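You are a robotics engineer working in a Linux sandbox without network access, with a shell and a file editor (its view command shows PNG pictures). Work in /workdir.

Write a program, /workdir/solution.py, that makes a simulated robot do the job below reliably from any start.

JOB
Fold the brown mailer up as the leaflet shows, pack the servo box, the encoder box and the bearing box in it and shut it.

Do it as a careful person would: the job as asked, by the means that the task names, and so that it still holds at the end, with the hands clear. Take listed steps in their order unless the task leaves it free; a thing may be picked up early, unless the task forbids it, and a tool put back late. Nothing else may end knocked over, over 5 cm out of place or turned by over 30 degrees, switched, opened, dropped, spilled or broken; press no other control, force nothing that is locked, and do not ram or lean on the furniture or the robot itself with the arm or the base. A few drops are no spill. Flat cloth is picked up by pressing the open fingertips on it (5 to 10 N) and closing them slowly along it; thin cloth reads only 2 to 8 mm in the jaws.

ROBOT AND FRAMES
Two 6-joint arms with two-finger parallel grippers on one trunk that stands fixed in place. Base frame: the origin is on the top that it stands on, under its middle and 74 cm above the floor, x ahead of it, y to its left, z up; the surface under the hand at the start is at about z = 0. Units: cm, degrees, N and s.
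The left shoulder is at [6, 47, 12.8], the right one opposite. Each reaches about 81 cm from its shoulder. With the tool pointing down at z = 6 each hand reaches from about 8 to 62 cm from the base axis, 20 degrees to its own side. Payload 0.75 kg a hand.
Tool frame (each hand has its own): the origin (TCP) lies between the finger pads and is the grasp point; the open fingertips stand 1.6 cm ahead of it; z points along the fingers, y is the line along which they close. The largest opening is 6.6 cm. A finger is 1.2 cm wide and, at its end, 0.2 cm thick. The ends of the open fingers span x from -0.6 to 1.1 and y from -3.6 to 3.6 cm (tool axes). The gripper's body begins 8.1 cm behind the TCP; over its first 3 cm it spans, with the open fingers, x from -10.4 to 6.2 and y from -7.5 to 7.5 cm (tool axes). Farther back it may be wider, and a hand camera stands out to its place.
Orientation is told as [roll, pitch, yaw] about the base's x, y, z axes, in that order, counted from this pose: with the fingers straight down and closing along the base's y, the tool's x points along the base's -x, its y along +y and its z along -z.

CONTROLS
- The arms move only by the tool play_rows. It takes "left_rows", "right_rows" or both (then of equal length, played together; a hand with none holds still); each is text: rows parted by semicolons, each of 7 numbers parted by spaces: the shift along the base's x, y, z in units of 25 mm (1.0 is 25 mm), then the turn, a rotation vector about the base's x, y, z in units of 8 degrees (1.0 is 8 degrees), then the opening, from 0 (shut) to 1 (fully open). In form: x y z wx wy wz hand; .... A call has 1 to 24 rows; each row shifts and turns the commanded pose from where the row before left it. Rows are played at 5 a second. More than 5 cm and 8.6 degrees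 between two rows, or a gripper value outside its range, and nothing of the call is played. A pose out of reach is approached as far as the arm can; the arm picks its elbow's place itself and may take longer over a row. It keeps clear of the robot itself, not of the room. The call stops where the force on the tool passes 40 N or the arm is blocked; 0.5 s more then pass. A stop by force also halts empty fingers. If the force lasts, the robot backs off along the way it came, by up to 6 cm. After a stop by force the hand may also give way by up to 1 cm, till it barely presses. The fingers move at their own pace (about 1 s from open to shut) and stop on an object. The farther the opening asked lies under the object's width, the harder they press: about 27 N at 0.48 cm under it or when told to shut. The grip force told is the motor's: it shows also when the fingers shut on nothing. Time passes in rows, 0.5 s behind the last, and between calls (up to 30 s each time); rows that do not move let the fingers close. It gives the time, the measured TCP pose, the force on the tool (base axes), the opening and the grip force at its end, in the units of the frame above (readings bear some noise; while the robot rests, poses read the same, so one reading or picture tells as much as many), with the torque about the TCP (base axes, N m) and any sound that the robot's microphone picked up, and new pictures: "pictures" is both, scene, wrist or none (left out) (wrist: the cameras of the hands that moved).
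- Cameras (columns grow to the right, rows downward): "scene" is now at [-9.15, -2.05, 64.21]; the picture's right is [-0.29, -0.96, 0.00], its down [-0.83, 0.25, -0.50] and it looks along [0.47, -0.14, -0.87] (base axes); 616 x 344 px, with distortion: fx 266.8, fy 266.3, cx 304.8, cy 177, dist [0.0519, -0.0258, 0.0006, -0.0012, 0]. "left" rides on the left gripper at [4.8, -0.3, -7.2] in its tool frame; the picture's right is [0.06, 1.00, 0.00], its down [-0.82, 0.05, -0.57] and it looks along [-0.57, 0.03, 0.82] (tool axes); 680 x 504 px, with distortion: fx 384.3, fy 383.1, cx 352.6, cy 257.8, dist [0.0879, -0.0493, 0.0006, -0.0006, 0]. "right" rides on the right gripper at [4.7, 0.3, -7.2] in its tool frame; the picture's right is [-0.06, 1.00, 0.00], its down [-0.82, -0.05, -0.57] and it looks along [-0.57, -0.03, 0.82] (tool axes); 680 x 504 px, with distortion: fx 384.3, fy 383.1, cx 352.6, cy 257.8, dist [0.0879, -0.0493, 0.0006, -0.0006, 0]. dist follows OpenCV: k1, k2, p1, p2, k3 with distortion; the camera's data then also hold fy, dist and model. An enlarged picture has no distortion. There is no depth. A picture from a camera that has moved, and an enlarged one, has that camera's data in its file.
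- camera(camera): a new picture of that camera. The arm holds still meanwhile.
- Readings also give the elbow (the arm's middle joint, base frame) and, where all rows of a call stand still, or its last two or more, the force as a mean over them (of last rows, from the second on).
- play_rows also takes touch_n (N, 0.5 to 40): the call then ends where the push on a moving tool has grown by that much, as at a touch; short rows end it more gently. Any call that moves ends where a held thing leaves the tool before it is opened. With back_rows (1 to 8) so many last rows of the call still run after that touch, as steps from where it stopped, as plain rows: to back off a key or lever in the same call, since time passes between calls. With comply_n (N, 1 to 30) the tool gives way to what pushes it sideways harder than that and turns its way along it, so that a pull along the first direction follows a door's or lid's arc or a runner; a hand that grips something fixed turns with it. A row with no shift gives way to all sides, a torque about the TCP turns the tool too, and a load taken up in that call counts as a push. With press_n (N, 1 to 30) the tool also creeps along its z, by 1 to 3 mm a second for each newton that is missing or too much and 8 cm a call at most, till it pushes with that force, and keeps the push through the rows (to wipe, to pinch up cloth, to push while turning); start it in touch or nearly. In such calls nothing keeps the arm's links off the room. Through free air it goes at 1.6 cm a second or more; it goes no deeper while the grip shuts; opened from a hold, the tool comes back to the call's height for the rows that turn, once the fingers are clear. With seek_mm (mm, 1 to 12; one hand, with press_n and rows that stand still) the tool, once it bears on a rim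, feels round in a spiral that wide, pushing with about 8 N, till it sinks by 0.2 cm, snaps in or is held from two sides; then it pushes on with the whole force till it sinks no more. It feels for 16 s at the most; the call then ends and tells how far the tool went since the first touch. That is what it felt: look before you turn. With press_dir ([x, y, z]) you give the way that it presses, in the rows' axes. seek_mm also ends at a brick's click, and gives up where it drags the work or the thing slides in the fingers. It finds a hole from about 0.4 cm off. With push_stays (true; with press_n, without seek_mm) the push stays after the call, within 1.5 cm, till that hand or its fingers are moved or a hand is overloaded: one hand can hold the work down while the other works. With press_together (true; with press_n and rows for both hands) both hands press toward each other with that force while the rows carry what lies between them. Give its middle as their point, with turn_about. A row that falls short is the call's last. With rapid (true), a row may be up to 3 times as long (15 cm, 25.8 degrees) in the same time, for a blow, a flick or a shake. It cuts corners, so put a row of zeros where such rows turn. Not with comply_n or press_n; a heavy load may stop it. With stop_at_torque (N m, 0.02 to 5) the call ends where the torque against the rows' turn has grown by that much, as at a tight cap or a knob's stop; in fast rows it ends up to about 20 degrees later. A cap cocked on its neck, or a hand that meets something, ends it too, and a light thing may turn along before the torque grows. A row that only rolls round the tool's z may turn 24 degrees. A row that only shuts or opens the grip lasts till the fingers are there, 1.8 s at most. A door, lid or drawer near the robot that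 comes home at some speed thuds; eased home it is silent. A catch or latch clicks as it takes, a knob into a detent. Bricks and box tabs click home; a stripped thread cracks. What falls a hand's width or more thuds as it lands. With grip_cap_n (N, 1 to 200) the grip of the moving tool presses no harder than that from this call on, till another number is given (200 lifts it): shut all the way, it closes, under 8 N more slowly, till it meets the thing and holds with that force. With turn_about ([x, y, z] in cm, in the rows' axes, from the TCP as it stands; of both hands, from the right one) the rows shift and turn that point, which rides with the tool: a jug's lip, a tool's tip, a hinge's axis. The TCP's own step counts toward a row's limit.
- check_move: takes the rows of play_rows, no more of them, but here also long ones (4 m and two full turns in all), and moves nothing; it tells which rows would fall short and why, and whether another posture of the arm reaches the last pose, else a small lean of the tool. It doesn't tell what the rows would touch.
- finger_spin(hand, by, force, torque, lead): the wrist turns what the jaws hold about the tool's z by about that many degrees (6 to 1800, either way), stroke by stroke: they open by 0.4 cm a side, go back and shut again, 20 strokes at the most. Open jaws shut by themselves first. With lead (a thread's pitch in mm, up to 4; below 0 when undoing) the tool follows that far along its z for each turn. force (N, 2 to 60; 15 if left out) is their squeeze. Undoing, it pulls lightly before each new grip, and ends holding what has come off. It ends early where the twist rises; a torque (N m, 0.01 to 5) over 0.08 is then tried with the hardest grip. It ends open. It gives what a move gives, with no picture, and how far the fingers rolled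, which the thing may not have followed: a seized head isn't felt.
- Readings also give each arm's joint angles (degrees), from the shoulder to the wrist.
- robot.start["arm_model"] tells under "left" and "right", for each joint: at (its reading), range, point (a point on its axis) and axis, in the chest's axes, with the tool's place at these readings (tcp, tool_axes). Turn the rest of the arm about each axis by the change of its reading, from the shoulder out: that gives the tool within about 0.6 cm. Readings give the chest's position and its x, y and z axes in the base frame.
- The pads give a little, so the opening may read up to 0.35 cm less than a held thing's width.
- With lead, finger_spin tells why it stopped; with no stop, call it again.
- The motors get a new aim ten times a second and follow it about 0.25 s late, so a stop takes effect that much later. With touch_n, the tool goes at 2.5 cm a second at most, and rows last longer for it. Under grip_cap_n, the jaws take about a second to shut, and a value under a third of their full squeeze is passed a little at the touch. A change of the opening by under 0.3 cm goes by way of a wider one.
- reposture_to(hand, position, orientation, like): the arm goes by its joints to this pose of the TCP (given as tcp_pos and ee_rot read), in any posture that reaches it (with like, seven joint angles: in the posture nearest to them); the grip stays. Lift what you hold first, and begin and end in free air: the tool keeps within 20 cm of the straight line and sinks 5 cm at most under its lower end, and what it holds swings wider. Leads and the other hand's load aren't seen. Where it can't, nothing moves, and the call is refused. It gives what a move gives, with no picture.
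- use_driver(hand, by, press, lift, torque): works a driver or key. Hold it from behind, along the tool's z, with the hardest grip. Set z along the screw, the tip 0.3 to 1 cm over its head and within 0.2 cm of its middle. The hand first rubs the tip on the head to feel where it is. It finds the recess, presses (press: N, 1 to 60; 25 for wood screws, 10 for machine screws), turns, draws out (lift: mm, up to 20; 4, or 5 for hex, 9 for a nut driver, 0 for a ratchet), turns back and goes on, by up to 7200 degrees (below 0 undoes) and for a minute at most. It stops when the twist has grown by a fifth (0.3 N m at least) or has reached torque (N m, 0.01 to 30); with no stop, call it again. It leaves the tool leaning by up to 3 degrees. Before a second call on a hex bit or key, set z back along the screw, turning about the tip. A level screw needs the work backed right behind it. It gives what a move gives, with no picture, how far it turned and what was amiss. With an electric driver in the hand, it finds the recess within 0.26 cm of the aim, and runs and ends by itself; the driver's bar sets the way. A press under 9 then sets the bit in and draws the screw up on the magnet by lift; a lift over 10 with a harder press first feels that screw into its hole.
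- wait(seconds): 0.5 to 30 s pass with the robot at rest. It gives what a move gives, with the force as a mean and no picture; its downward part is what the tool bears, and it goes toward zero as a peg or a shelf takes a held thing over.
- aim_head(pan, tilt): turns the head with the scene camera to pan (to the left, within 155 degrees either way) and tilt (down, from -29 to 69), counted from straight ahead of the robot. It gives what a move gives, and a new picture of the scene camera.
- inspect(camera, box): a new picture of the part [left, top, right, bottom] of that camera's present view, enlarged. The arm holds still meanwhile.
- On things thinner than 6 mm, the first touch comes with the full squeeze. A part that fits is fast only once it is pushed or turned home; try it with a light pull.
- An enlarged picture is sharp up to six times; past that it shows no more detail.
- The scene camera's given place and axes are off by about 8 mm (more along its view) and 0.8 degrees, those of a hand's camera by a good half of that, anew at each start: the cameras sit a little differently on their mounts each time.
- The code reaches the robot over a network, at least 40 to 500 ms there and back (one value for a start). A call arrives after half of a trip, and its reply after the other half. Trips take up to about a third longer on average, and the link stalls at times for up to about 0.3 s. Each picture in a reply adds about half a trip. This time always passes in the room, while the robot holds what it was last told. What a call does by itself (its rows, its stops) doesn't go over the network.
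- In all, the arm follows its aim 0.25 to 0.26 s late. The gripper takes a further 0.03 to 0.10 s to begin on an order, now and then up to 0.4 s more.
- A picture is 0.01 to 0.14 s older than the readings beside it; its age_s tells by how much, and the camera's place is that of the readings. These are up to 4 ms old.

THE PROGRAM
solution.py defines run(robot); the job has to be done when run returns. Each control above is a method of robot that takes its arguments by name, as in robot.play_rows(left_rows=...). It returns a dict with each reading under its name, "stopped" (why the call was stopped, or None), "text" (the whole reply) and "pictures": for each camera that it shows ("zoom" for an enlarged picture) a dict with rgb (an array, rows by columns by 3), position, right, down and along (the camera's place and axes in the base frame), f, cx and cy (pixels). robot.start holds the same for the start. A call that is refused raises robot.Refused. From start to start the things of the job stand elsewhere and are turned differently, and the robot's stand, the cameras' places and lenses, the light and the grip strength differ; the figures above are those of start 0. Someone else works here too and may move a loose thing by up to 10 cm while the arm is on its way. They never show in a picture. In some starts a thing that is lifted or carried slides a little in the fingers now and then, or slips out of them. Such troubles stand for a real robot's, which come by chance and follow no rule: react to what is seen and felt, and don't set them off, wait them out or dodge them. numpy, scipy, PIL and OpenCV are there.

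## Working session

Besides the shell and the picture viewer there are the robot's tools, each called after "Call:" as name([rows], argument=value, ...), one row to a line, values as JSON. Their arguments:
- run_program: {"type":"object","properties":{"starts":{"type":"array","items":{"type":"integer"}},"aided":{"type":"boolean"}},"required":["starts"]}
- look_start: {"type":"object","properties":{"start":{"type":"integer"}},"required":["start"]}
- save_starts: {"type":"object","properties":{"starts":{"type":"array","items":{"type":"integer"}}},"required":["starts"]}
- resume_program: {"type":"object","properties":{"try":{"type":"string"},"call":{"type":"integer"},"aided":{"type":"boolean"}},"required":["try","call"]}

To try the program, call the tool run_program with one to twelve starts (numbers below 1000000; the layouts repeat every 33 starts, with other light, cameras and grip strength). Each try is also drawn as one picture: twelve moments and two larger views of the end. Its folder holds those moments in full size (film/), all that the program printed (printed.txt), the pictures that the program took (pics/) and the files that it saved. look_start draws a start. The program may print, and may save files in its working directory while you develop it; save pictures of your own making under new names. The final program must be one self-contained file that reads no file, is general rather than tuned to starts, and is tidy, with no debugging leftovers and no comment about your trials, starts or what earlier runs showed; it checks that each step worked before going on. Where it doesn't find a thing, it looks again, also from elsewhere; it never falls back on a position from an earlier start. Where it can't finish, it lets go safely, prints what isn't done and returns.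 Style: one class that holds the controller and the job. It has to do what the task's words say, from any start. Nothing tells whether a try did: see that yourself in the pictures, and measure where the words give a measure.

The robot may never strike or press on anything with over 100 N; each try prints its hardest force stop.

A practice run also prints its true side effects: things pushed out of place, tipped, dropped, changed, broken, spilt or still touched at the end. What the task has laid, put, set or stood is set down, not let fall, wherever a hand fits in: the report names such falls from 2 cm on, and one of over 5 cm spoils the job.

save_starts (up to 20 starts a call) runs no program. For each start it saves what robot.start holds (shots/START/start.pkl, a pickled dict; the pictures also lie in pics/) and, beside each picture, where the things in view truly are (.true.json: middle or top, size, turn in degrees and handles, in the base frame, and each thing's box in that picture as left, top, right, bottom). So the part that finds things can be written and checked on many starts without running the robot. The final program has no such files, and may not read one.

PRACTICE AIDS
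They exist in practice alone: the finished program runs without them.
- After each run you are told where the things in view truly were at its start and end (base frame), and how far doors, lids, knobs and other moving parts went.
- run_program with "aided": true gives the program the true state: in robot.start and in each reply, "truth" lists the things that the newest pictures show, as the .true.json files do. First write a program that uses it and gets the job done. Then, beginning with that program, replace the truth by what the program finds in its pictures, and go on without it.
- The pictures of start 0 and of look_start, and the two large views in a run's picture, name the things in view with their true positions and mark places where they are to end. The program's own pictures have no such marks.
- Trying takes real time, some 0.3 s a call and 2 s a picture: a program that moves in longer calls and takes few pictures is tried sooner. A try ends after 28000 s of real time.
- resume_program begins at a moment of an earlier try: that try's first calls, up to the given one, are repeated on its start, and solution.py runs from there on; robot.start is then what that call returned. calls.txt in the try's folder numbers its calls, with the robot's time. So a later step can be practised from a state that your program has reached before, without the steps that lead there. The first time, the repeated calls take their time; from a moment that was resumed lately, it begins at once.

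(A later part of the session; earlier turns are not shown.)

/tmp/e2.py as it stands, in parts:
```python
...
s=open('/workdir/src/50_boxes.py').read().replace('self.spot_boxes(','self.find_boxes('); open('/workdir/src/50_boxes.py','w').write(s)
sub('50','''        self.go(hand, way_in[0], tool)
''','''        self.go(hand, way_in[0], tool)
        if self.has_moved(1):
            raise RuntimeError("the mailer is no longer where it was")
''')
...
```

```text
truly, parts that move: brown mailer front wall turns from 90 (shut) to 0 (open) degrees: 0 at the start, -2.1 to 160 on the way, 89.2 at the end; brown mailer left front ear turns from 90 (shut) to 0 (open) degrees: -0 at the start, -69.2 to 147.5 on the way, 89.6 at the end; brown mailer right front ear turns from 90 (shut) to 0 (open) degrees: -0 at the start, -69.2 to 149.6 on the way, 89.6 at the end; brown mailer left outer wall turns from 90 (shut) to 0 (open) degrees: 0 at the start, -0.1 to 90.3 on the way, 89.6 at the end; brown mailer right wall top turns from 90 (shut) to 0 (open) degrees: 0 at the start, 0 to 99.1 on the way, 84.5 at the end; brown mailer right inner wall turns from 90 (shut) to 0 (open) degrees: 0 at the start, 0 to 109.5 on the way, 94.9 at the end; brown mailer right outer wall turns from 90 (shut) to 0 (open) degrees: -0 at the start, -1.3 to 90.3 on the way, 89.7 at the end; brown mailer left wall top turns from 90 (shut) to 0 (open) degrees: 0 at the start, 0 to 99.3 on the way, 88.4 at the end
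The mailer is folded, packed and shut.

start 23: the program ran to its end; ended at 1490 s after 627 calls; force stops 0; side effects: none; picture: runs/076_start23/film.png
truly, at the start (base frame, cm): brown mailer middle [17.2, -11.2, 0.2], turned 61.0 degrees; servo box middle [26.0, -41.5, 0.9], turned -29.0 degrees; brown mailer inside top [16.9, -11.0, 0.3], turned 61.0 degrees; encoder box middle [32.5, 27.6, 0.8], turned -170.0 degrees; bearing box middle [29.2, 18.0, 0.8], turned 178.0 degrees; brown mailer right inner wall middle [28.1, 8.4, 0.2], turned to 0.0 degrees (shut 90.0, open 0.0); brown mailer right wall top middle [26.2, 5.0, 0.2], turned to 0.0 degrees (shut 90.0, open 0.0); brown mailer right outer wall middle [24.3, 1.5, 0.2], turned to -0.0 degrees (shut 90.0, open 0.0); brown mailer right front ear middle [32.7, -4.3, 0.2], turned to -0.0 degrees (shut 90.0, open 0.0); brown mailer front wall middle [26.2, -16.2, 0.2], turned to 0.0 degrees (shut 90.0, open 0.0); brown mailer right back ear middle [14.9, 5.6, 0.2], turned to 0.0 degrees (shut 90.0, open 0.0); brown mailer left front ear middle [19.6, -27.9, 0.2], turned to -0.0 degrees (shut 90.0, open 0.0); brown mailer left outer wall middle [10.2, -23.9, 0.2], turned to 0.0 degrees (shut 90.0, open 0.0); brown mailer right lid wing middle [5.3, 9.7, 0.2], turned to 0.0 degrees (shut 90.0, open 0.0); brown mailer left wall top middle [8.3, -27.4, 0.2], turned to 0.0 degrees (shut 90.0, open 0.0); brown mailer back wall middle [8.2, -6.2, 0.2], turned to -0.0 degrees (shut 90.0, open 0.0)
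truly, at the end (base frame, cm): brown mailer middle [24.3, -2.3, 0.2], turned 92.0 degrees; servo box middle [25.2, -7.7, 1.2], turned 2.0 degrees; brown mailer inside top [23.9, -2.3, 0.3], turned 92.0 degrees; encoder box middle [25.1, -2.3, 1.1], turned -179.0 degrees; bearing box middle [25.0, 3.1, 1.1], turned -179.0 degrees; brown mailer left wall top middle [24.6, -12.8, 7.5], turned to 87.0 degrees (shut 90.0, open 0.0); brown mailer left outer wall middle [24.7, -13.1, 3.8], turned to 89.6 degrees (shut 90.0, open 0.0); brown mailer left inner wall middle [24.6, -12.4, 3.9], turned to 92.5 degrees (shut 90.0, open 0.0); brown mailer left lid wing middle [24.6, -11.9, 4.5], turned to 91.0 degrees (shut 90.0, open 0.0); brown mailer right wall top middle [23.9, 8.2, 7.5], turned to 80.4 degrees (shut 90.0, open 0.0); brown mailer right outer wall middle [23.9, 8.6, 3.8], turned to 89.7 degrees (shut 90.0, open 0.0); brown mailer right inner wall middle [24.0, 7.8, 4.0], turned to 98.9 degrees (shut 90.0, open 0.0); brown mailer right lid wing middle [23.9, 7.3, 4.5], turned to 91.8 degrees (shut 90.0, open 0.0); brown mailer lid middle [24.3, -2.3, 7.2], turned to 91.0 degrees (shut 90.0, open 0.0); brown mailer front wall middle [31.0, -2.1, 3.8], turned to 88.9 degrees (shut 90.0, open 0.0); brown mailer tuck flap middle [30.7, -2.1, 3.7], turned to 88.7 degrees (shut 90.0, open 0.0)
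truly, parts that move: brown mailer right inner wall turns from 90 (shut) to 0 (open) degrees: 0 at the start, 0 to 109.6 on the way, 98.9 at the end; brown mailer right wall top turns from 90 (shut) to 0 (open) degrees: 0 at the start, 0 to 99.6 on the way, 80.4 at the end; brown mailer right outer wall turns from 90 (shut) to 0 (open) degrees: -0 at the start, -1.3 to 90.3 on the way, 89.7 at the end; brown mailer right front ear turns from 90 (shut) to 0 (open) degrees: -0 at the start, -66.1 to 148.6 on the way, 89.6 at the end; brown mailer front wall turns from 90 (shut) to 0 (open) degrees: 0 at the start, -1.8 to 158.8 on the way, 88.9 at the end; brown mailer right back ear turns from 90 (shut) to 0 (open) degrees: 0 at the start, -55.3 to 148.6 on the way, 89.6 at the end; brown mailer left front ear turns from 90 (shut) to 0 (open) degrees: -0 at the start, -66.1 to 149.5 on the way, 89.6 at the end; brown mailer left outer wall turns from 90 (shut) to 0 (open) degrees: 0 at the start, -0.1 to 90.3 on the way, 89.6 at the end
The mailer is folded, packed and shut.

start 24: the program ran to its end; ended at 1532 s after 626 calls; force stops 0; side effects: none; picture: runs/076_start24/film.png
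truly, at the start (base frame, cm): brown mailer middle [21.7, 1.3, 0.2], turned 90.0 degrees; servo box middle [26.6, -30.6, 0.9], turned 80.0 degrees; brown mailer inside top [21.3, 1.3, 0.3], turned 90.0 degrees; encoder box middle [8.7, 25.7, 0.8], turned -41.0 degrees; bearing box middle [34.2, 26.0, 0.8], turned 13.0 degrees; brown mailer left front ear middle [32.0, -12.1, 0.2], turned to -0.0 degrees (shut 90.0, open 0.0); brown mailer front wall middle [32.0, 1.4, 0.2], turned to 0.0 degrees (shut 90.0, open 0.0); brown mailer left outer wall middle [21.8, -13.2, 0.2], turned to 0.0 degrees (shut 90.0, open 0.0); brown mailer left wall top middle [21.9, -17.1, 0.2], turned to 0.0 degrees (shut 90.0, open 0.0); brown mailer left inner wall middle [21.9, -21.1, 0.2], turned to 0.0 degrees (shut 90.0, open 0.0); brown mailer right wall top middle [21.6, 19.8, 0.2], turned to 0.0 degrees (shut 90.0, open 0.0); brown mailer right inner wall middle [21.5, 23.8, 0.2], turned to 0.0 degrees (shut 90.0, open 0.0); brown mailer right front ear middle [31.8, 14.9, 0.2], turned to -0.0 degrees (shut 90.0, open 0.0); brown mailer right outer wall middle [21.6, 15.8, 0.2], turned to -0.0 degrees (shut 90.0, open 0.0); brown mailer left back ear middle [11.6, -12.2, 0.2], turned to 0.0 degrees (shut 90.0, open 0.0); brown mailer back wall middle [11.4, 1.3, 0.2], turned to -0.0 degrees (shut 90.0, open 0.0)
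truly, at the end (base frame, cm): brown mailer middle [23.7, -2.7, 0.2], turned 90.0 degrees; servo box middle [24.4, -8.2, 1.2], turned 0.0 degrees; brown mailer inside top [23.3, -2.7, 0.3], turned 90.0 degrees; encoder box middle [24.4, -2.6, 1.1], turned 1.0 degrees; bearing box middle [24.5, 2.8, 1.1], turned 0.0 degrees; brown mailer left wall top middle [23.8, -13.3, 7.4], turned to 94.4 degrees (shut 90.0, open 0.0); brown mailer left outer wall middle [23.8, -13.6, 3.8], turned to 89.7 degrees (shut 90.0, open 0.0); brown mailer left inner wall middle [23.8, -12.9, 3.8], turned to 85.0 degrees (shut 90.0, open 0.0); brown mailer left lid wing middle [23.7, -12.3, 4.5], turned to 92.9 degrees (shut 90.0, open 0.0); brown mailer right wall top middle [23.7, 7.8, 7.5], turned to 80.0 degrees (shut 90.0, open 0.0); brown mailer right outer wall middle [23.7, 8.1, 3.8], turned to 89.7 degrees (shut 90.0, open 0.0); brown mailer right inner wall middle [23.7, 7.4, 4.0], turned to 99.4 degrees (shut 90.0, open 0.0); brown mailer right lid wing middle [23.6, 6.9, 4.5], turned to 90.8 degrees (shut 90.0, open 0.0); brown mailer lid middle [23.7, -2.7, 7.2], turned to 91.0 degrees (shut 90.0, open 0.0); brown mailer front wall middle [30.4, -2.7, 3.8], turned to 89.2 degrees (shut 90.0, open 0.0); brown mailer tuck flap middle [30.1, -2.7, 3.7], turned to 88.7 degrees (shut 90.0, open 0.0)
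truly, parts that move: brown mailer left front ear turns from 90 (shut) to 0 (open) degrees: -0 at the start, -68.5 to 149.6 on the way, 89.6 at the end; brown mailer front wall turns from 90 (shut) to 0 (open) degrees: 0 at the start, -1.6 to 159.5 on the way, 89.2 at the end; brown mailer left outer wall turns from 90 (shut) to 0 (open) degrees: 0 at the start, -0.1 to 90.3 on the way, 89.7 at the end; brown mailer left wall top turns from 90 (shut) to 0 (open) degrees: 0 at the start, 0 to 99.4 on the way, 94.4 at the end; brown mailer left inner wall turns from 90 (shut) to 0 (open) degrees: 0 at the start, -0.1 to 110.6 on the way, 85 at the end; brown mailer right wall top turns from 90 (shut) to 0 (open) degrees: 0 at the start, 0 to 99.4 on the way, 80 at the end; brown mailer right inner wall turns from 90 (shut) to 0 (open) degrees: 0 at the start, 0 to 110 on the way, 99.4 at the end; brown mailer right front ear turns from 90 (shut) to 0 (open) degrees: -0 at the start, -68.5 to 147.7 on the way, 89.6 at the end
The mailer is folded, packed and shut.

start 25: the program ran to its end; ended at 1463 s after 625 calls; force stops 0; side effects: none; picture: runs/076_start25/film.png
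truly, at the start (base frame, cm): brown mailer middle [19.3, -13.4, 0.2], turned 107.0 degrees; servo box middle [29.8, -44.5, 0.9], turned 155.0 degrees; brown mailer inside top [18.9, -13.5, 0.3], turned 107.0 degrees; encoder box middle [31.8, 20.0, 0.8], turned -126.0 degrees; bearing box middle [21.9, 23.0, 0.8], turned 100.0 degrees; brown mailer right front ear middle [24.9, 2.5, 0.2], turned to -0.0 degrees (shut 90.0, open 0.0); brown mailer left front ear middle [33.0, -23.2, 0.2], turned to -0.0 degrees (shut 90.0, open 0.0); brown mailer left wall top middle [24.8, -31.0, 0.2], turned to 0.0 degrees (shut 90.0, open 0.0); brown mailer front wall middle [29.1, -10.3, 0.2], turned to 0.0 degrees (shut 90.0, open 0.0); brown mailer left inner wall middle [26.0, -34.8, 0.2], turned to 0.0 degrees (shut 90.0, open 0.0); brown mailer left outer wall middle [23.6, -27.2, 0.2], turned to 0.0 degrees (shut 90.0, open 0.0); brown mailer right outer wall middle [14.9, 0.5, 0.2], turned to -0.0 degrees (shut 90.0, open 0.0); brown mailer right wall top middle [13.7, 4.3, 0.2], turned to 0.0 degrees (shut 90.0, open 0.0); brown mailer right inner wall middle [12.6, 8.0, 0.2], turned to 0.0 degrees (shut 90.0, open 0.0); brown mailer left back ear middle [13.6, -29.3, 0.2], turned to 0.0 degrees (shut 90.0, open 0.0); brown mailer right back ear middle [5.5, -3.5, 0.2], turned to 0.0 degrees (shut 90.0, open 0.0)
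truly, at the end (base frame, cm): brown mailer middle [23.6, -2.3, 0.2], turned 91.0 degrees; servo box middle [24.4, -7.7, 1.2], turned 180.0 degrees; brown mailer inside top [23.2, -2.3, 0.3], turned 91.0 degrees; encoder box middle [24.3, -2.1, 1.1], turned 0.0 degrees; bearing box middle [24.2, 3.1, 1.1], turned 180.0 degrees; brown mailer left wall top middle [23.7, -12.8, 7.5], turned to 89.3 degrees (shut 90.0, open 0.0); brown mailer left outer wall middle [23.7, -13.1, 3.8], turned to 89.6 degrees (shut 90.0, open 0.0); brown mailer left inner wall middle [23.7, -12.4, 3.9], turned to 90.1 degrees (shut 90.0, open 0.0); brown mailer left lid wing middle [23.6, -11.9, 4.5], turned to 90.7 degrees (shut 90.0, open 0.0); brown mailer right wall top middle [23.4, 8.2, 7.5], turned to 85.5 degrees (shut 90.0, open 0.0); brown mailer right outer wall middle [23.4, 8.6, 3.8], turned to 89.6 degrees (shut 90.0, open 0.0); brown mailer right inner wall middle [23.5, 7.9, 3.9], turned to 93.9 degrees (shut 90.0, open 0.0); brown mailer right lid wing middle [23.4, 7.3, 4.5], turned to 91.7 degrees (shut 90.0, open 0.0); brown mailer lid middle [23.5, -2.3, 7.2], turned to 91.0 degrees (shut 90.0, open 0.0); brown mailer front wall middle [30.3, -2.2, 3.8], turned to 88.3 degrees (shut 90.0, open 0.0); brown mailer tuck flap middle [29.9, -2.2, 3.7], turned to 88.6 degrees (shut 90.0, open 0.0)
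truly, parts that move: brown mailer right front ear turns from 90 (shut) to 0 (open) degrees: -0 at the start, -67.5 to 149.5 on the way, 89.6 at the end; brown mailer left front ear turns from 90 (shut) to 0 (open) degrees: -0 at the start, -67.5 to 152.6 on the way, 89.6 at the end; brown mailer left wall top turns from 90 (shut) to 0 (open) degrees: 0 at the start, -0.1 to 99.4 on the way, 89.3 at the end; brown mailer front wall turns from 90 (shut) to 0 (open) degrees: 0 at the start, -2.1 to 159.2 on the way, 88.3 at the end; brown mailer left inner wall turns from 90 (shut) to 0 (open) degrees: 0 at the start, -0.1 to 109.5 on the way, 90.1 at the end; brown mailer left outer wall turns from 90 (shut) to 0 (open) degrees: 0 at the start, -0.1 to 90.3 on the way, 89.6 at the end; brown mailer right outer wall turns from 90 (shut) to 0 (open) degrees: -0 at the start, -1.5 to 90.3 on the way, 89.6 at the end; brown mailer right wall top turns from 90 (shut) to 0 (open) degrees: 0 at the start, 0 to 99.7 on the way, 85.5 at the end
The mailer is folded, packed and shut.

start 26: the program ran to its end; ended at 1517 s after 618 calls; force stops 0; side effects: none; picture: runs/076_start26/film.png
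truly, at the start (base frame, cm): brown mailer middle [19.4, 0.2, 0.2], turned 120.0 degrees; servo box middle [31.7, -43.1, 0.9], turned -11.0 degrees; brown mailer inside top [19.0, 0.0, 0.3], turned 120.0 degrees; encoder box middle [4.8, 31.5, 0.8], turned -65.0 degrees; bearing box middle [24.8, 39.3, 0.8], turned 55.0 degrees; brown mailer left front ear middle [35.0, -6.3, 0.2], turned to -0.0 degrees (shut 90.0, open 0.0); brown mailer front wall middle [28.2, 5.4, 0.2], turned to 0.0 degrees (shut 90.0, open 0.0); brown mailer left outer wall middle [26.7, -12.3, 0.2], turned to 0.0 degrees (shut 90.0, open 0.0); brown mailer left wall top middle [28.7, -15.7, 0.2], turned to 0.0 degrees (shut 90.0, open 0.0); brown mailer left inner wall middle [30.7, -19.1, 0.2], turned to 0.0 degrees (shut 90.0, open 0.0); brown mailer right front ear middle [21.3, 17.0, 0.2], turned to -0.0 degrees (shut 90.0, open 0.0); brown mailer left back ear middle [17.4, -16.6, 0.2], turned to 0.0 degrees (shut 90.0, open 0.0); brown mailer back wall middle [10.5, -5.0, 0.2], turned to -0.0 degrees (shut 90.0, open 0.0); brown mailer right outer wall middle [12.1, 12.7, 0.2], turned to -0.0 degrees (shut 90.0, open 0.0); brown mailer right wall top middle [10.0, 16.2, 0.2], turned to 0.0 degrees (shut 90.0, open 0.0); brown mailer right inner wall middle [8.1, 19.6, 0.2], turned to 0.0 degrees (shut 90.0, open 0.0)
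truly, at the end (base frame, cm): brown mailer middle [24.3, -2.7, 0.2], turned 91.0 degrees; servo box middle [25.3, -8.3, 1.2], turned 1.0 degrees; brown mailer inside top [23.9, -2.7, 0.3], turned 91.0 degrees; encoder box middle [24.9, -2.4, 1.1], turned 0.0 degrees; bearing box middle [25.0, 2.9, 1.1], turned 0.0 degrees; brown mailer left wall top middle [24.4, -13.2, 7.4], turned to 94.5 degrees (shut 90.0, open 0.0); brown mailer left outer wall middle [24.4, -13.6, 3.8], turned to 89.7 degrees (shut 90.0, open 0.0); brown mailer left inner wall middle [24.4, -12.8, 3.8], turned to 84.9 degrees (shut 90.0, open 0.0); brown mailer left lid wing middle [24.4, -12.3, 4.5], turned to 92.7 degrees (shut 90.0, open 0.0); brown mailer right wall top middle [24.2, 7.8, 7.5], turned to 80.2 degrees (shut 90.0, open 0.0); brown mailer right outer wall middle [24.2, 8.1, 3.8], turned to 89.7 degrees (shut 90.0, open 0.0); brown mailer right inner wall middle [24.2, 7.4, 4.0], turned to 99.1 degrees (shut 90.0, open 0.0); brown mailer right lid wing middle [24.2, 7.0, 4.5], turned to 90.2 degrees (shut 90.0, open 0.0); brown mailer lid middle [24.3, -2.7, 7.2], turned to 91.0 degrees (shut 90.0, open 0.0); brown mailer front wall middle [31.1, -2.6, 3.8], turned to 87.3 degrees (shut 90.0, open 0.0); brown mailer tuck flap middle [30.7, -2.6, 3.7], turned to 88.6 degrees (shut 90.0, open 0.0)
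truly, parts that move: brown mailer left front ear turns from 90 (shut) to 0 (open) degrees: -0 at the start, -63.8 to 150.1 on the way, 89.6 at the end; brown mailer front wall turns from 90 (shut) to 0 (open) degrees: 0 at the start, -2.1 to 158 on the way, 87.3 at the end; brown mailer left outer wall turns from 90 (shut) to 0 (open) degrees: 0 at the start, -0.1 to 90.3 on the way, 89.7 at the end; brown mailer left wall top turns from 90 (shut) to 0 (open) degrees: 0 at the start, 0 to 99.4 on the way, 94.5 at the end; brown mailer left inner wall turns from 90 (shut) to 0 (open) degrees: 0 at the start, -0.1 to 108.2 on the way, 84.9 at the end; brown mailer right front ear turns from 90 (shut) to 0 (open) degrees: -0 at the start, -63.8 to 147.1 on the way, 89.6 at the end; brown mailer left back ear turns from 90 (shut) to 0 (open) degrees: 0 at the start, -64 to 148.4 on the way, 89.6 at the end; brown mailer back wall turns from 90 (shut) to 0 (open) degrees: -0 at the start, -1.5 to 157.9 on the way, 91 at the end
The mailer is folded, packed and shut.

start 27: the program ran to its end; ended at 1584 s after 638 calls; force stops 0; side effects: none; picture: runs/076_start27/film.png
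truly, at the start (base frame, cm): brown mailer middle [21.0, -14.5, 0.2], turned 66.0 degrees; servo box middle [22.3, -47.6, 0.9], turned -117.0 degrees; brown mailer inside top [20.6, -14.3, 0.3], turned 66.0 degrees; encoder box middle [21.5, 27.5, 0.8], turned -101.0 degrees; bearing box middle [17.4, 13.6, 0.8], turned -106.0 degrees; brown mailer right outer wall middle [27.0, -1.3, 0.2], turned to -0.0 degrees (shut 90.0, open 0.0); brown mailer right wall top middle [28.7, 2.3, 0.2], turned to 0.0 degrees (shut 90.0, open 0.0); brown mailer right inner wall middle [30.3, 5.9, 0.2], turned to 0.0 degrees (shut 90.0, open 0.0); brown mailer right front ear middle [35.9, -6.4, 0.2], turned to -0.0 degrees (shut 90.0, open 0.0); brown mailer right back ear middle [17.3, 2.0, 0.2], turned to 0.0 degrees (shut 90.0, open 0.0); brown mailer front wall middle [30.4, -18.7, 0.2], turned to 0.0 degrees (shut 90.0, open 0.0); brown mailer back wall middle [11.6, -10.2, 0.2], turned to -0.0 degrees (shut 90.0, open 0.0); brown mailer right lid wing middle [7.5, 5.3, 0.2], turned to 0.0 degrees (shut 90.0, open 0.0); brown mailer left front ear middle [24.7, -31.0, 0.2], turned to -0.0 degrees (shut 90.0, open 0.0); brown mailer lid middle [2.4, -6.0, 0.2], turned to -0.0 degrees (shut 90.0, open 0.0); brown mailer left wall top middle [13.4, -31.3, 0.2], turned to 0.0 degrees (shut 90.0, open 0.0)
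truly, at the end (base frame, cm): brown mailer middle [23.8, -2.6, 0.2], turned 91.0 degrees; servo box middle [24.4, -7.9, 1.2], turned -180.0 degrees; brown mailer inside top [23.4, -2.6, 0.3], turned 91.0 degrees; encoder box middle [24.6, -2.4, 1.1], turned -179.0 degrees; bearing box middle [24.5, 3.2, 1.1], turned -180.0 degrees; brown mailer left wall top middle [23.9, -13.1, 7.5], turned to 80.5 degrees (shut 90.0, open 0.0); brown mailer left outer wall middle [23.9, -13.4, 3.8], turned to 89.7 degrees (shut 90.0, open 0.0); brown mailer left inner wall middle [23.9, -12.7, 4.0], turned to 98.9 degrees (shut 90.0, open 0.0); brown mailer left lid wing middle [23.8, -12.1, 4.5], turned to 93.7 degrees (shut 90.0, open 0.0); brown mailer right wall top middle [23.7, 7.9, 7.5], turned to 80.1 degrees (shut 90.0, open 0.0); brown mailer right outer wall middle [23.7, 8.3, 3.8], turned to 89.7 degrees (shut 90.0, open 0.0); brown mailer right inner wall middle [23.7, 7.6, 4.0], turned to 99.3 degrees (shut 90.0, open 0.0); brown mailer right lid wing middle [23.6, 7.1, 4.5], turned to 90.3 degrees (shut 90.0, open 0.0); brown mailer lid middle [23.8, -2.6, 7.2], turned to 91.0 degrees (shut 90.0, open 0.0); brown mailer front wall middle [30.5, -2.5, 3.8], turned to 89.0 degrees (shut 90.0, open 0.0); brown mailer tuck flap middle [30.2, -2.5, 3.7], turned to 88.7 degrees (shut 90.0, open 0.0)
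truly, parts that move: brown mailer right outer wall turns from 90 (shut) to 0 (open) degrees: -0 at the start, -1.3 to 90.3 on the way, 89.7 at the end; brown mailer right wall top turns from 90 (shut) to 0 (open) degrees: 0 at the start, 0 to 99.6 on the way, 80.1 at the end; brown mailer right inner wall turns from 90 (shut) to 0 (open) degrees: 0 at the start, 0 to 109.6 on the way, 99.3 at the end; brown mailer right front ear turns from 90 (shut) to 0 (open) degrees: -0 at the start, -69.9 to 146.4 on the way, 89.6 at the end; brown mailer right back ear turns from 90 (shut) to 0 (open) degrees: 0 at the start, -53.5 to 152.2 on the way, 89.6 at the end; brown mailer front wall turns from 90 (shut) to 0 (open) degrees: 0 at the start, -1.4 to 160 on the way, 89 at the end; brown mailer back wall turns from 90 (shut) to 0 (open) degrees: -0 at the start, -1.8 to 154.6 on the way, 91 at the end; brown mailer right lid wing turns from 90 (shut) to 0 (open) degrees: 0 at the start, 0 to 151.6 on the way, 90.3 at the end
The mailer is folded, packed and shut.

start 28: the program ran to its end; ended at 1574 s after 680 calls; force stops 0; side effects: none; picture: runs/076_start28/film.png
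truly, at the start (base frame, cm): brown mailer middle [20.6, -9.6, 0.2], turned 81.0 degrees; servo box middle [24.6, -50.9, 0.9], turned -162.0 degrees; brown mailer inside top [20.2, -9.6, 0.3], turned 81.0 degrees; encoder box middle [33.0, 25.4, 0.8], turned 109.0 degrees; bearing box middle [9.4, 24.9, 0.8], turned -29.0 degrees; brown mailer right front ear middle [32.7, 2.2, 0.2], turned to -0.0 degrees (shut 90.0, open 0.0); brown mailer right wall top middle [23.4, 8.6, 0.2], turned to 0.0 degrees (shut 90.0, open 0.0); brown mailer right outer wall middle [22.8, 4.7, 0.2], turned to -0.0 degrees (shut 90.0, open 0.0); brown mailer right inner wall middle [23.9, 12.5, 0.2], turned to 0.0 degrees (shut 90.0, open 0.0); brown mailer left front ear middle [28.7, -24.5, 0.2], turned to -0.0 degrees (shut 90.0, open 0.0); brown mailer front wall middle [30.8, -11.2, 0.2], turned to 0.0 degrees (shut 90.0, open 0.0); brown mailer left outer wall middle [18.5, -24.0, 0.2], turned to 0.0 degrees (shut 90.0, open 0.0); brown mailer left wall top middle [17.9, -27.9, 0.2], turned to 0.0 degrees (shut 90.0, open 0.0); brown mailer right back ear middle [12.6, 5.2, 0.2], turned to 0.0 degrees (shut 90.0, open 0.0); brown mailer left inner wall middle [17.3, -31.8, 0.2], turned to 0.0 degrees (shut 90.0, open 0.0); brown mailer left back ear middle [8.6, -21.5, 0.2], turned to 0.0 degrees (shut 90.0, open 0.0)
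truly, at the end (base frame, cm): brown mailer middle [24.3, -3.1, 0.2], turned 92.0 degrees; servo box middle [25.3, -8.5, 1.2], turned -179.0 degrees; brown mailer inside top [23.9, -3.1, 0.3], turned 92.0 degrees; encoder box middle [25.2, -2.8, 1.1], turned -179.0 degrees; bearing box middle [25.3, 2.3, 1.1], turned 1.0 degrees; brown mailer left wall top middle [24.6, -13.6, 7.5], turned to 90.6 degrees (shut 90.0, open 0.0); brown mailer left outer wall middle [24.6, -13.9, 3.8], turned to 89.6 degrees (shut 90.0, open 0.0); brown mailer left inner wall middle [24.6, -13.2, 3.8], turned to 88.9 degrees (shut 90.0, open 0.0); brown mailer left lid wing middle [24.5, -12.8, 4.5], turned to 90.3 degrees (shut 90.0, open 0.0); brown mailer right wall top middle [24.0, 7.4, 7.5], turned to 80.2 degrees (shut 90.0, open 0.0); brown mailer right outer wall middle [24.0, 7.8, 3.8], turned to 89.7 degrees (shut 90.0, open 0.0); brown mailer right inner wall middle [24.0, 7.0, 4.0], turned to 99.2 degrees (shut 90.0, open 0.0); brown mailer right lid wing middle [24.0, 6.6, 4.5], turned to 90.4 degrees (shut 90.0, open 0.0); brown mailer lid middle [24.3, -3.1, 7.2], turned to 91.0 degrees (shut 90.0, open 0.0); brown mailer front wall middle [31.0, -2.9, 3.8], turned to 88.9 degrees (shut 90.0, open 0.0); brown mailer tuck flap middle [30.7, -2.9, 3.7], turned to 88.7 degrees (shut 90.0, open 0.0)
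truly, parts that move: brown mailer right front ear turns from 90 (shut) to 0 (open) degrees: -0 at the start, -66.2 to 150.8 on the way, 89.6 at the end; brown mailer right wall top turns from 90 (shut) to 0 (open) degrees: 0 at the start, 0 to 99.2 on the way, 80.2 at the end; brown mailer right outer wall turns from 90 (shut) to 0 (open) degrees: -0 at the start, -1.4 to 90.3 on the way, 89.7 at the end; brown mailer right inner wall turns from 90 (shut) to 0 (open) degrees: 0 at the start, 0 to 110.6 on the way, 99.2 at the end; brown mailer left front ear turns from 90 (shut) to 0 (open) degrees: -0 at the start, -66.2 to 147.5 on the way, 89.6 at the end; brown mailer front wall turns from 90 (shut) to 0 (open) degrees: 0 at the start, -2.1 to 158.7 on the way, 88.9 at the end; brown mailer left outer wall turns from 90 (shut) to 0 (open) degrees: 0 at the start, -0.1 to 90.3 on the way, 89.6 at the end; brown mailer left wall top turns from 90 (shut) to 0 (open) degrees: 0 at the start, 0 to 99.4 on the way, 90.6 at the end
Trying to pack the servo box: the servo box is no longer where it was.
Trying to pack the servo box: the servo box is no longer where it was.
The mailer is folded, packed and shut.

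start 29: the program ran to its end; ended at 1533 s after 640 calls; force stops 0; side effects: none; picture: runs/076_start29/film.png
truly, at the start (base frame, cm): brown mailer middle [17.4, -13.0, 0.2], turned 63.0 degrees; servo box middle [18.9, -42.5, 0.9], turned 89.0 degrees; brown mailer inside top [17.0, -12.8, 0.3], turned 63.0 degrees; encoder box middle [25.8, 22.8, 0.8], turned 60.0 degrees; bearing box middle [12.3, 24.7, 0.8], turned -72.0 degrees; brown mailer right inner wall middle [27.6, 7.0, 0.2], turned to 0.0 degrees (shut 90.0, open 0.0); brown mailer right wall top middle [25.8, 3.5, 0.2], turned to 0.0 degrees (shut 90.0, open 0.0); brown mailer right front ear middle [32.6, -5.6, 0.2], turned to -0.0 degrees (shut 90.0, open 0.0); brown mailer right outer wall middle [24.0, -0.1, 0.2], turned to -0.0 degrees (shut 90.0, open 0.0); brown mailer right back ear middle [14.5, 3.7, 0.2], turned to 0.0 degrees (shut 90.0, open 0.0); brown mailer left front ear middle [20.3, -29.6, 0.2], turned to -0.0 degrees (shut 90.0, open 0.0); brown mailer front wall middle [26.5, -17.6, 0.2], turned to 0.0 degrees (shut 90.0, open 0.0); brown mailer left outer wall middle [10.8, -25.9, 0.2], turned to 0.0 degrees (shut 90.0, open 0.0); brown mailer left wall top middle [9.0, -29.4, 0.2], turned to 0.0 degrees (shut 90.0, open 0.0); brown mailer back wall middle [8.2, -8.3, 0.2], turned to -0.0 degrees (shut 90.0, open 0.0); brown mailer left inner wall middle [7.2, -32.9, 0.2], turned to 0.0 degrees (shut 90.0, open 0.0)
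truly, at the end (base frame, cm): brown mailer middle [23.7, -3.0, 0.2], turned 92.0 degrees; servo box middle [24.5, -8.3, 1.2], turned 2.0 degrees; brown mailer inside top [23.3, -3.0, 0.3], turned 92.0 degrees; encoder box middle [24.2, -2.8, 1.1], turned 1.0 degrees; bearing box middle [24.5, 2.7, 1.1], turned 1.0 degrees; brown mailer left wall top middle [24.0, -13.5, 7.5], turned to 88.5 degrees (shut 90.0, open 0.0); brown mailer left outer wall middle [24.0, -13.8, 3.8], turned to 89.6 degrees (shut 90.0, open 0.0); brown mailer left inner wall middle [24.0, -13.1, 3.9], turned to 90.9 degrees (shut 90.0, open 0.0); brown mailer left lid wing middle [23.9, -12.6, 4.5], turned to 92.6 degrees (shut 90.0, open 0.0); brown mailer right wall top middle [23.4, 7.5, 7.5], turned to 83.4 degrees (shut 90.0, open 0.0); brown mailer right outer wall middle [23.4, 7.8, 3.8], turned to 89.7 degrees (shut 90.0, open 0.0); brown mailer right inner wall middle [23.5, 7.1, 3.9], turned to 96.0 degrees (shut 90.0, open 0.0); brown mailer right lid wing middle [23.4, 6.6, 4.5], turned to 91.4 degrees (shut 90.0, open 0.0); brown mailer lid middle [23.7, -3.0, 7.2], turned to 91.0 degrees (shut 90.0, open 0.0); brown mailer front wall middle [30.4, -2.8, 3.8], turned to 89.2 degrees (shut 90.0, open 0.0); brown mailer tuck flap middle [30.1, -2.8, 3.7], turned to 88.7 degrees (shut 90.0, open 0.0)
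truly, parts that move: brown mailer right inner wall turns from 90 (shut) to 0 (open) degrees: 0 at the start, 0 to 109.5 on the way, 96 at the end; brown mailer right wall top turns from 90 (shut) to 0 (open) degrees: 0 at the start, 0 to 99.4 on the way, 83.4 at the end; brown mailer right front ear turns from 90 (shut) to 0 (open) degrees: -0 at the start, -68 to 148.6 on the way, 89.6 at the end; brown mailer right outer wall turns from 90 (shut) to 0 (open) degrees: -0 at the start, -1.2 to 90.2 on the way, 89.7 at the end; brown mailer right back ear turns from 90 (shut) to 0 (open) degrees: 0 at the start, -46 to 147.3 on the way, 89.6 at the end; brown mailer left front ear turns from 90 (shut) to 0 (open) degrees: -0 at the start, -68 to 148.9 on the way, 89.6 at the end; brown mailer front wall turns from 90 (shut) to 0 (open) degrees: 0 at the start, -1.5 to 159.3 on the way, 89.2 at the end; brown mailer left outer wall turns from 90 (shut) to 0 (open) degrees: 0 at the start, -0.1 to 90.3 on the way, 89.6 at the end
The mailer is folded, packed and shut.
```

```bash
cd /workdir && cp solution.py old/solution_076.py; ls runs/076_start20 runs/076_start28; sed -n 95,135p runs/076_start20/calls.txt | cut -c1-200
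```

```text
runs/076_start20:
calls.txt
film
film.png
pics
printed.txt
solution.py

runs/076_start28:
calls.txt
film
film.png
pics
printed.txt
solution.py
95 187.2 s play_rows
96 187.2 s camera
97 188.5 s play_rows
98 189.8 s play_rows
99 191.1 s play_rows
100 192.5 s play_rows
101 194.9 s play_rows
102 196.1 s play_rows
103 197.3 s play_rows
104 198.0 s play_rows
105 199.4 s play_rows
106 201.0 s play_rows
107 201.0 s camera
108 201.8 s inspect
109 202.5 s inspect
110 203.3 s inspect
111 203.7 s inspect
112 207.6 s play_rows
113 208.5 s play_rows
114 209.5 s play_rows
115 212.7 s play_rows
116 213.7 s play_rows
117 214.6 s play_rows
118 217.6 s play_rows
119 217.7 s inspect
120 223.3 s play_rows
121 227.8 s play_rows
122 227.9 s inspect
123 231.2 s play_rows
124 231.3 s inspect
125 233.2 s play_rows
126 234.4 s play_rows
127 235.6 s play_rows
128 237.3 s play_rows
129 238.5 s play_rows
130 239.7 s play_rows
131 239.7 s inspect
132 243.4 s play_rows
133 245.6 s reposture_to
134 250.4 s play_rows
135 251.8 s play_rows
```

View /workdir/runs/076_start20/film.png

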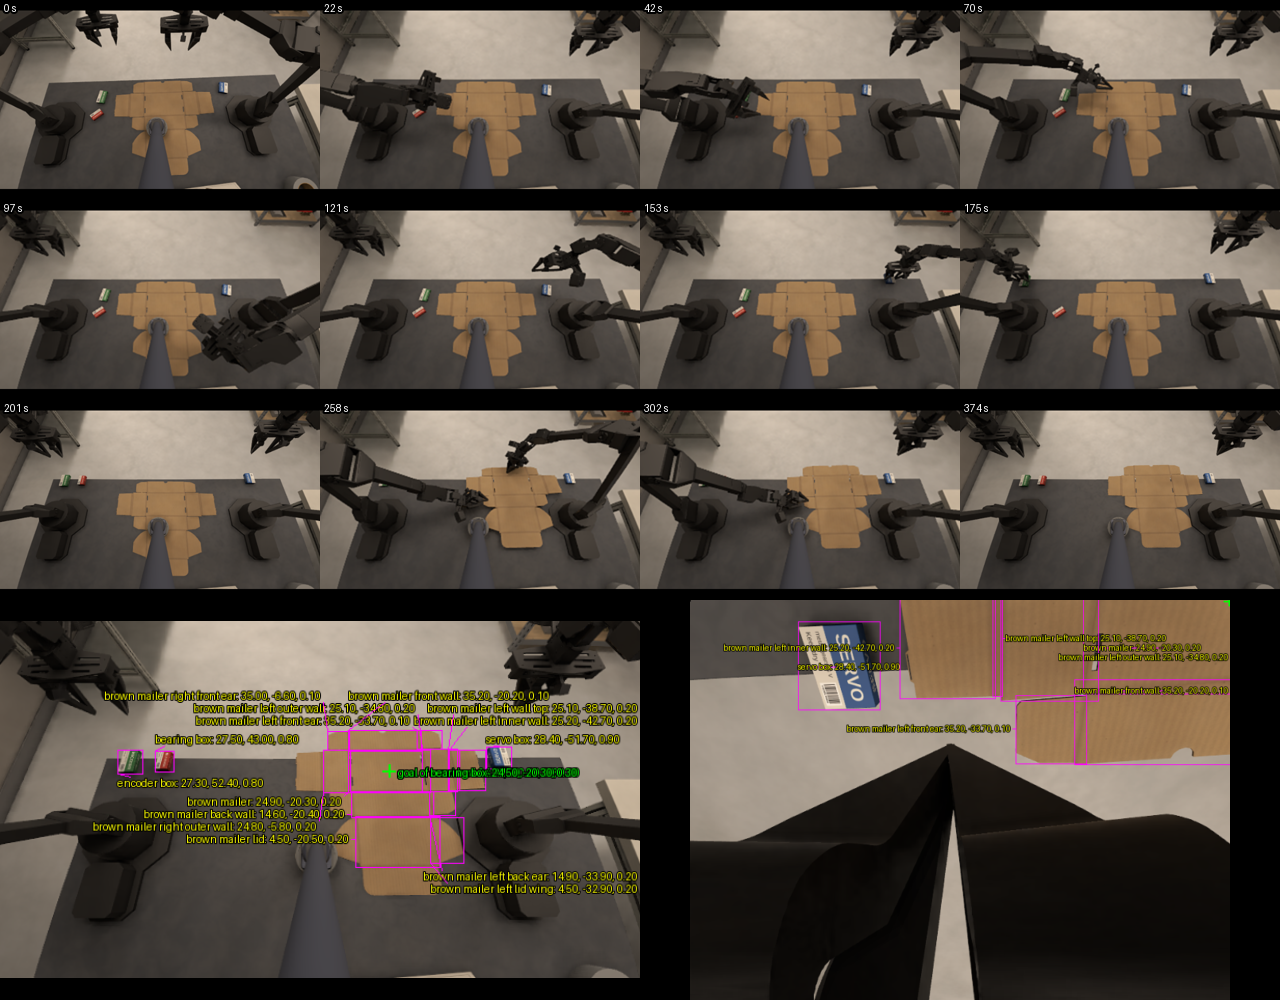

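View /workdir/runs/076_start28/film.png

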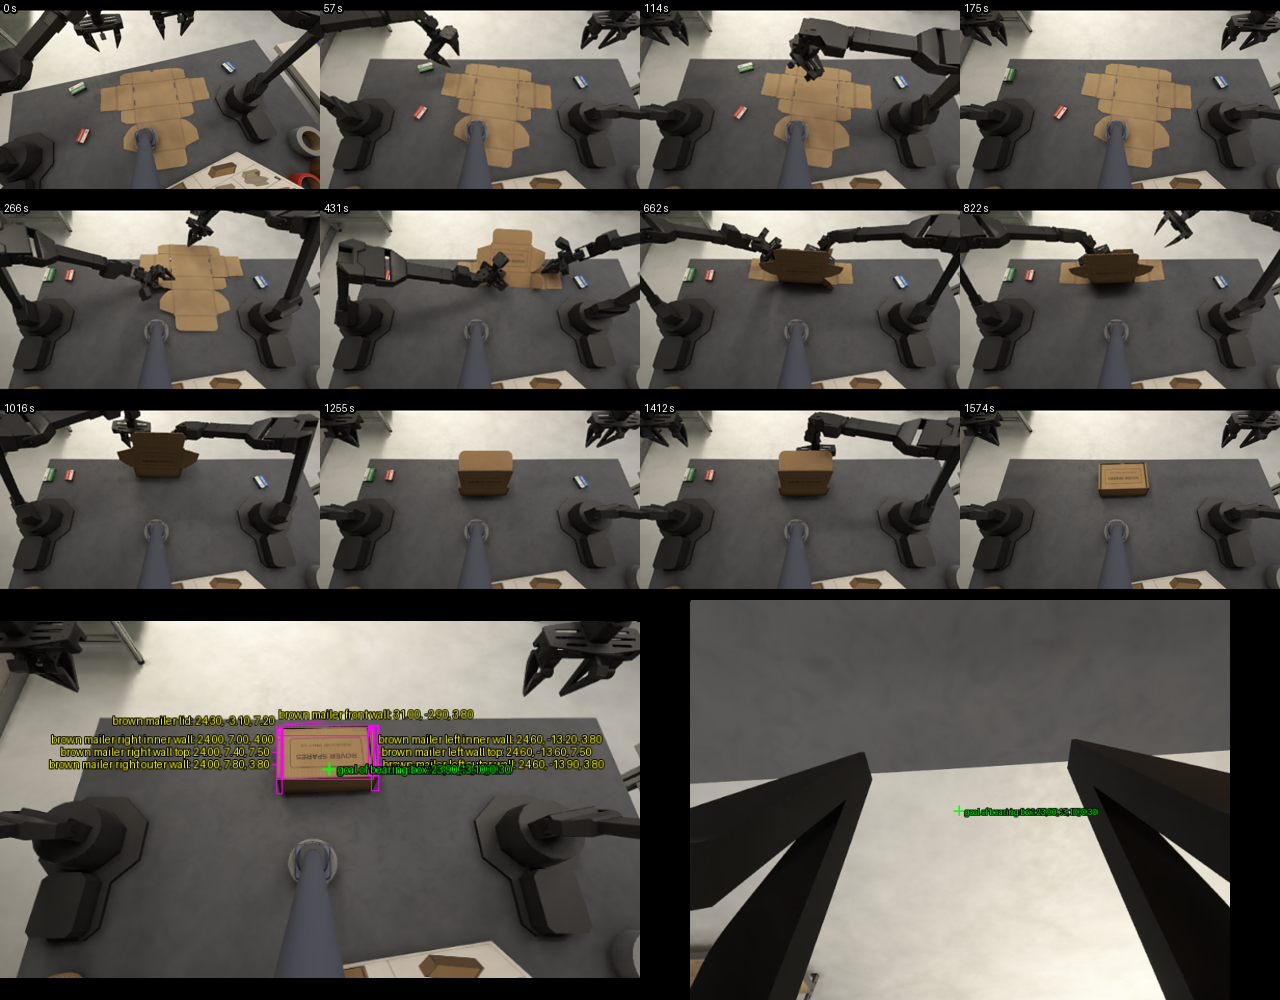

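Call:
save_starts(starts=[20,21,22,23,24,25,26,27,28,29])

```text
shots/20: start.pkl, pics/000_scene.true.json, pics/000_right.true.json, pics/000_left.true.json
shots/21: start.pkl, pics/000_scene.true.json, pics/000_right.true.json, pics/000_left.true.json
shots/22: start.pkl, pics/000_scene.true.json, pics/000_right.true.json, pics/000_left.true.json
shots/23: start.pkl, pics/000_scene.true.json, pics/000_right.true.json, pics/000_left.true.json
shots/24: start.pkl, pics/000_scene.true.json, pics/000_right.true.json, pics/000_left.true.json
shots/25: start.pkl, pics/000_scene.true.json, pics/000_right.true.json, pics/000_left.true.json
shots/26: start.pkl, pics/000_scene.true.json, pics/000_right.true.json, pics/000_left.true.json
shots/27: start.pkl, pics/000_scene.true.json, pics/000_right.true.json, pics/000_left.true.json
shots/28: start.pkl, pics/000_scene.true.json, pics/000_right.true.json, pics/000_left.true.json
shots/29: start.pkl, pics/000_scene.true.json, pics/000_right.true.json, pics/000_left.true.json
```

```bash
cd /workdir && cat tools/dry.py; ls runs/076_start28/pics | tail -50 | tr '\n' ' '; grep -n "camera\|inspect" runs/076_start28/calls.txt | tail -40 | tr '\n' ';'
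```

```text
"""dry.py starts... : the whole job against a perfect robot and perfect outcomes (reach, planner, clearance)"""
exec(open('/workdir/tools/lib.py').read())
import os,inspect,traceback
EDGES=dict(enumerate((39.9,39.1,39.3,39.5,34.4,39.1,38.3,34.3,39.2,38.7,34,33.8,39.1,38.9,38.7,39.3,39.5,38.9,33.6,38.8)))
SAID=set()
class Dry(MailerJob):
    def __init__(s,n):
        d=pickle.load(open(f'/workdir/shots/{n}/start.pkl','rb')); super().__init__(SimpleNamespace(start=d)); s.n=n; s.calls=s.pics=0; s.said=set()
        T=json.load(open(glob.glob(f'/workdir/shots/{n}/pics/*scene.true.json')[0])); s.T=T if isinstance(T,list) else T.get('things',T)
        s.boxes={t['name']:SimpleNamespace(place=vec(*t['centre'][:2],0),yaw=t['yaw']) for t in s.T if t['name'] in BOXES}
    def who(s): return [f.function for f in inspect.stack(0)[2:9] if f.function not in('call','play','move','<lambda>','act','ensure')][:2]
    def call(s,name,**a):
        s.calls+=1
        if name=='reposture_to': s.arms[a['hand']].q=np.array(a['like'])[JOINTS]
        if name=='aim_head': return s.robot.start
    def look(s,c,box=None): s.pics+=1
    def look_at(s,p): s.pics+=1
    def play(s,paths,free=False,**o):
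        if o.get("grip_cap_n"): s.clicks=2
        s.sum=getattr(s,'sum',0)+sum(np.abs(q).sum()+op for p in paths.values() for q,op in p)+free+len(repr(o))
        for h,p in paths.items():
            a=s.arms[h]; qs=np.array([q for q,_ in p]); reach=max(np.linalg.norm(forward(a,q)[2][4]-a.points[1]) for q in qs); w=[]
            if reach>56.5 and 'stand_by' not in s.who(): w+=['reach %.0f'%reach]
            if np.abs(qs[:,4]).min()<11.5: w+=['q4 %.0f'%np.abs(qs[:,4]).min()]
            if qs[:,2].max()>162: w+=['folded %.0f'%qs[:,2].max()]
            if np.abs(np.diff(np.vstack([a.q,qs]),axis=0)).max()>17: w+=['jump']
            b=s.arms[OTHER[h]]; C,R=arm_spheres(b,b.q,b.opening); g=m=99
            for q,op in p[::2]+p[-1:]:
                c,r=arm_spheres(a,q,op); g=min(g,(cdist(c,C)-R-r[:,None]).min()); m=min(m,(np.hypot(c[:,0],c[:,1])-r).min())
            if g<.5 and len(paths)==1: w+=['hands %.1f'%g]
            if m<4.5: w+=['mast %.1f'%m]
            if w and (h,*s.who(),w[0][:4]) not in SAID: SAID.add((h,*s.who(),w[0][:4])); print('  ',s.n,h,s.who(),*w,qs[-1].round())
            if os.environ.get('V'): print('     ',h,s.who(),len(p),qs[-1].round())
            a.q=a.goal=p[-1][0]; a.asked=a.opening=p[-1][1]
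            if a.asked==0: a.opening=BOXES[s.held].width if a.loaded or 'pick' in s.who() else .3 if "shift" in [f.function for f in inspect.stack(0)[:10]] else 0
        s.calls+=(len(p)+23)//24
    def prepare(s):
        s.cameras={h:s.view(h,s.robot.start['pictures'][h]) for h in HANDS}; s.state=true_state(s.T,s.state)
        for h in HANDS: s.stand_by(h)
        if os.environ.get('CAL'):
            for h in HANDS:
                for p in s.calibration_poses(h,9): s.go(h,*p,6.6)
                s.stand_by(h)
        s.edge=float(os.environ.get("EDGE") or EDGES[s.n])
    def locate(s,angles=None,others=(),hand=None,target=None):
        s.best_state=lambda v,g,sp:(s.state,1); super().locate(angles,others,hand,target)
    def find_boxes(s,names): s.pics+=1; return {n:s.boxes[n] for n in names}
    def spot_box(s,v,name,*a,**k): return s.boxes[name]
    def pick(s,hand,name,*a): s.held=name; return super().pick(hand,name,*a)
    def draw_out(s,*a): print("  ",s.n,"draw_out"); return super().draw_out(*a)
    def set_down(s,hand,tip,*a):
        super().set_down(hand,tip,*a); y=s.pose(hand)[1][:,1]; s.boxes[s.held]=SimpleNamespace(place=tip*vec(1,1,0),yaw=np.degrees(np.arctan2(y[1],y[0]))+90)
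    def ensure(s,what,done,act,measure,**k):
        def w():
            try: act()
            except RuntimeError as e: print('  ',s.n,'TROUBLE',what,e,[f.name for f in traceback.extract_tb(e.__traceback__)][1:6]); raise
        super().ensure(what,done,w,measure,**k)
for n in map(int,sys.argv[1:]):
    t=time.time(); J=Dry(n); J.run(); print(n,'calls',J.calls,'pics',J.pics,'sum %.3f'%J.sum,'%.0fs'%(time.time()-t),flush=True)
620_scene.json 620_scene.png 622_right.json 622_right.png 635_right.json 635_right.png 637_right.json 637_right.png 650_right.json 650_right.png 652_right.json 652_right.png 658_zoom.json 658_zoom.png 665_right.json 665_right.png 668_zoom.json 668_zoom.png 669_scene.json 669_scene.png 670_zoom.json 670_zoom.png 673_left.json 673_left.png 675_left.json 675_left.png 681_zoom.json 681_zoom.png 687_left.json 687_left.png 690_zoom.json 690_zoom.png 691_scene.json 691_scene.png 694_left.json 694_left.png 696_left.json 696_left.png 702_zoom.json 702_zoom.png 708_left.json 708_left.png 711_zoom.json 711_zoom.png 717_zoom.json 717_zoom.png 736_right.json 736_right.png 737_zoom.json 737_zoom.png 501:501 1223.6 s inspect;511:511 1245.3 s inspect;516:516 1255.5 s inspect;517:517 1255.8 s camera;520:520 1259.2 s camera;522:522 1261.4 s camera;524:524 1264.0 s inspect;526:526 1268.1 s camera;528:528 1272.2 s camera;530:530 1275.7 s camera;543:543 1300.7 s camera;545:545 1303.5 s camera;558:558 1328.2 s camera;560:560 1330.6 s inspect;562:562 1334.6 s camera;564:564 1338.6 s camera;566:566 1342.4 s camera;579:579 1367.9 s camera;581:581 1370.5 s camera;594:594 1398.0 s camera;596:596 1400.1 s camera;602:602 1409.0 s inspect;608:608 1418.3 s camera;611:611 1423.8 s inspect;612:612 1424.2 s camera;613:613 1425.0 s inspect;616:616 1428.5 s camera;618:618 1430.5 s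 camera;624:624 1440.3 s inspect;630:630 1449.8 s camera;633:633 1456.0 s inspect;634:634 1456.4 s camera;637:637 1459.6 s camera;639:639 1461.6 s camera;645:645 1470.4 s inspect;651:651 1479.8 s camera;654:654 1486.3 s inspect;660:660 1502.5 s inspect;678:678 1567.0 s camera;679:679 1567.3 s inspect;
```

```bash
cd /workdir && ls runs/076_start28/pics/*.png | sed 's/.*\///' | sort -n | tail -42 | tr '\n' ' '; python3 - <<'EOF'
import glob,cv2,numpy as np
fs=sorted(glob.glob('/workdir/runs/076_start28/pics/*.png'),key=lambda f:int(f.split('/')[-1].split('_')[0]))
sel=[f for f in fs if 565<int(f.split('/')[-1].split('_')[0])<655 and 'right' in f][:12]
ims=[]
for f in sel:
    im=cv2.resize(cv2.imread(f),(340,252)); cv2.putText(im,f.split('/')[-1],(5,20),0,.6,(0,255,255),2); ims.append(im)
while len(ims)%4: ims.append(ims[0]*0)
cv2.imwrite('/workdir/view/s.png',np.vstack([np.hstack(ims[i:i+4]) for i in range(0,len(ims),4)]))
EOF
```

```text
545_zoom.png 555_right.png 556_zoom.png 566_zoom.png 572_zoom.png 573_scene.png 576_right.png 578_right.png 580_zoom.png 582_left.png 584_scene.png 586_right.png 599_right.png 601_right.png 614_right.png 616_zoom.png 618_left.png 620_scene.png 622_right.png 635_right.png 637_right.png 650_right.png 652_right.png 658_zoom.png 665_right.png 668_zoom.png 669_scene.png 670_zoom.png 673_left.png 675_left.png 681_zoom.png 687_left.png 690_zoom.png 691_scene.png 694_left.png 696_left.png 702_zoom.png 708_left.png 711_zoom.png 717_zoom.png 736_right.png 737_zoom.png 
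```

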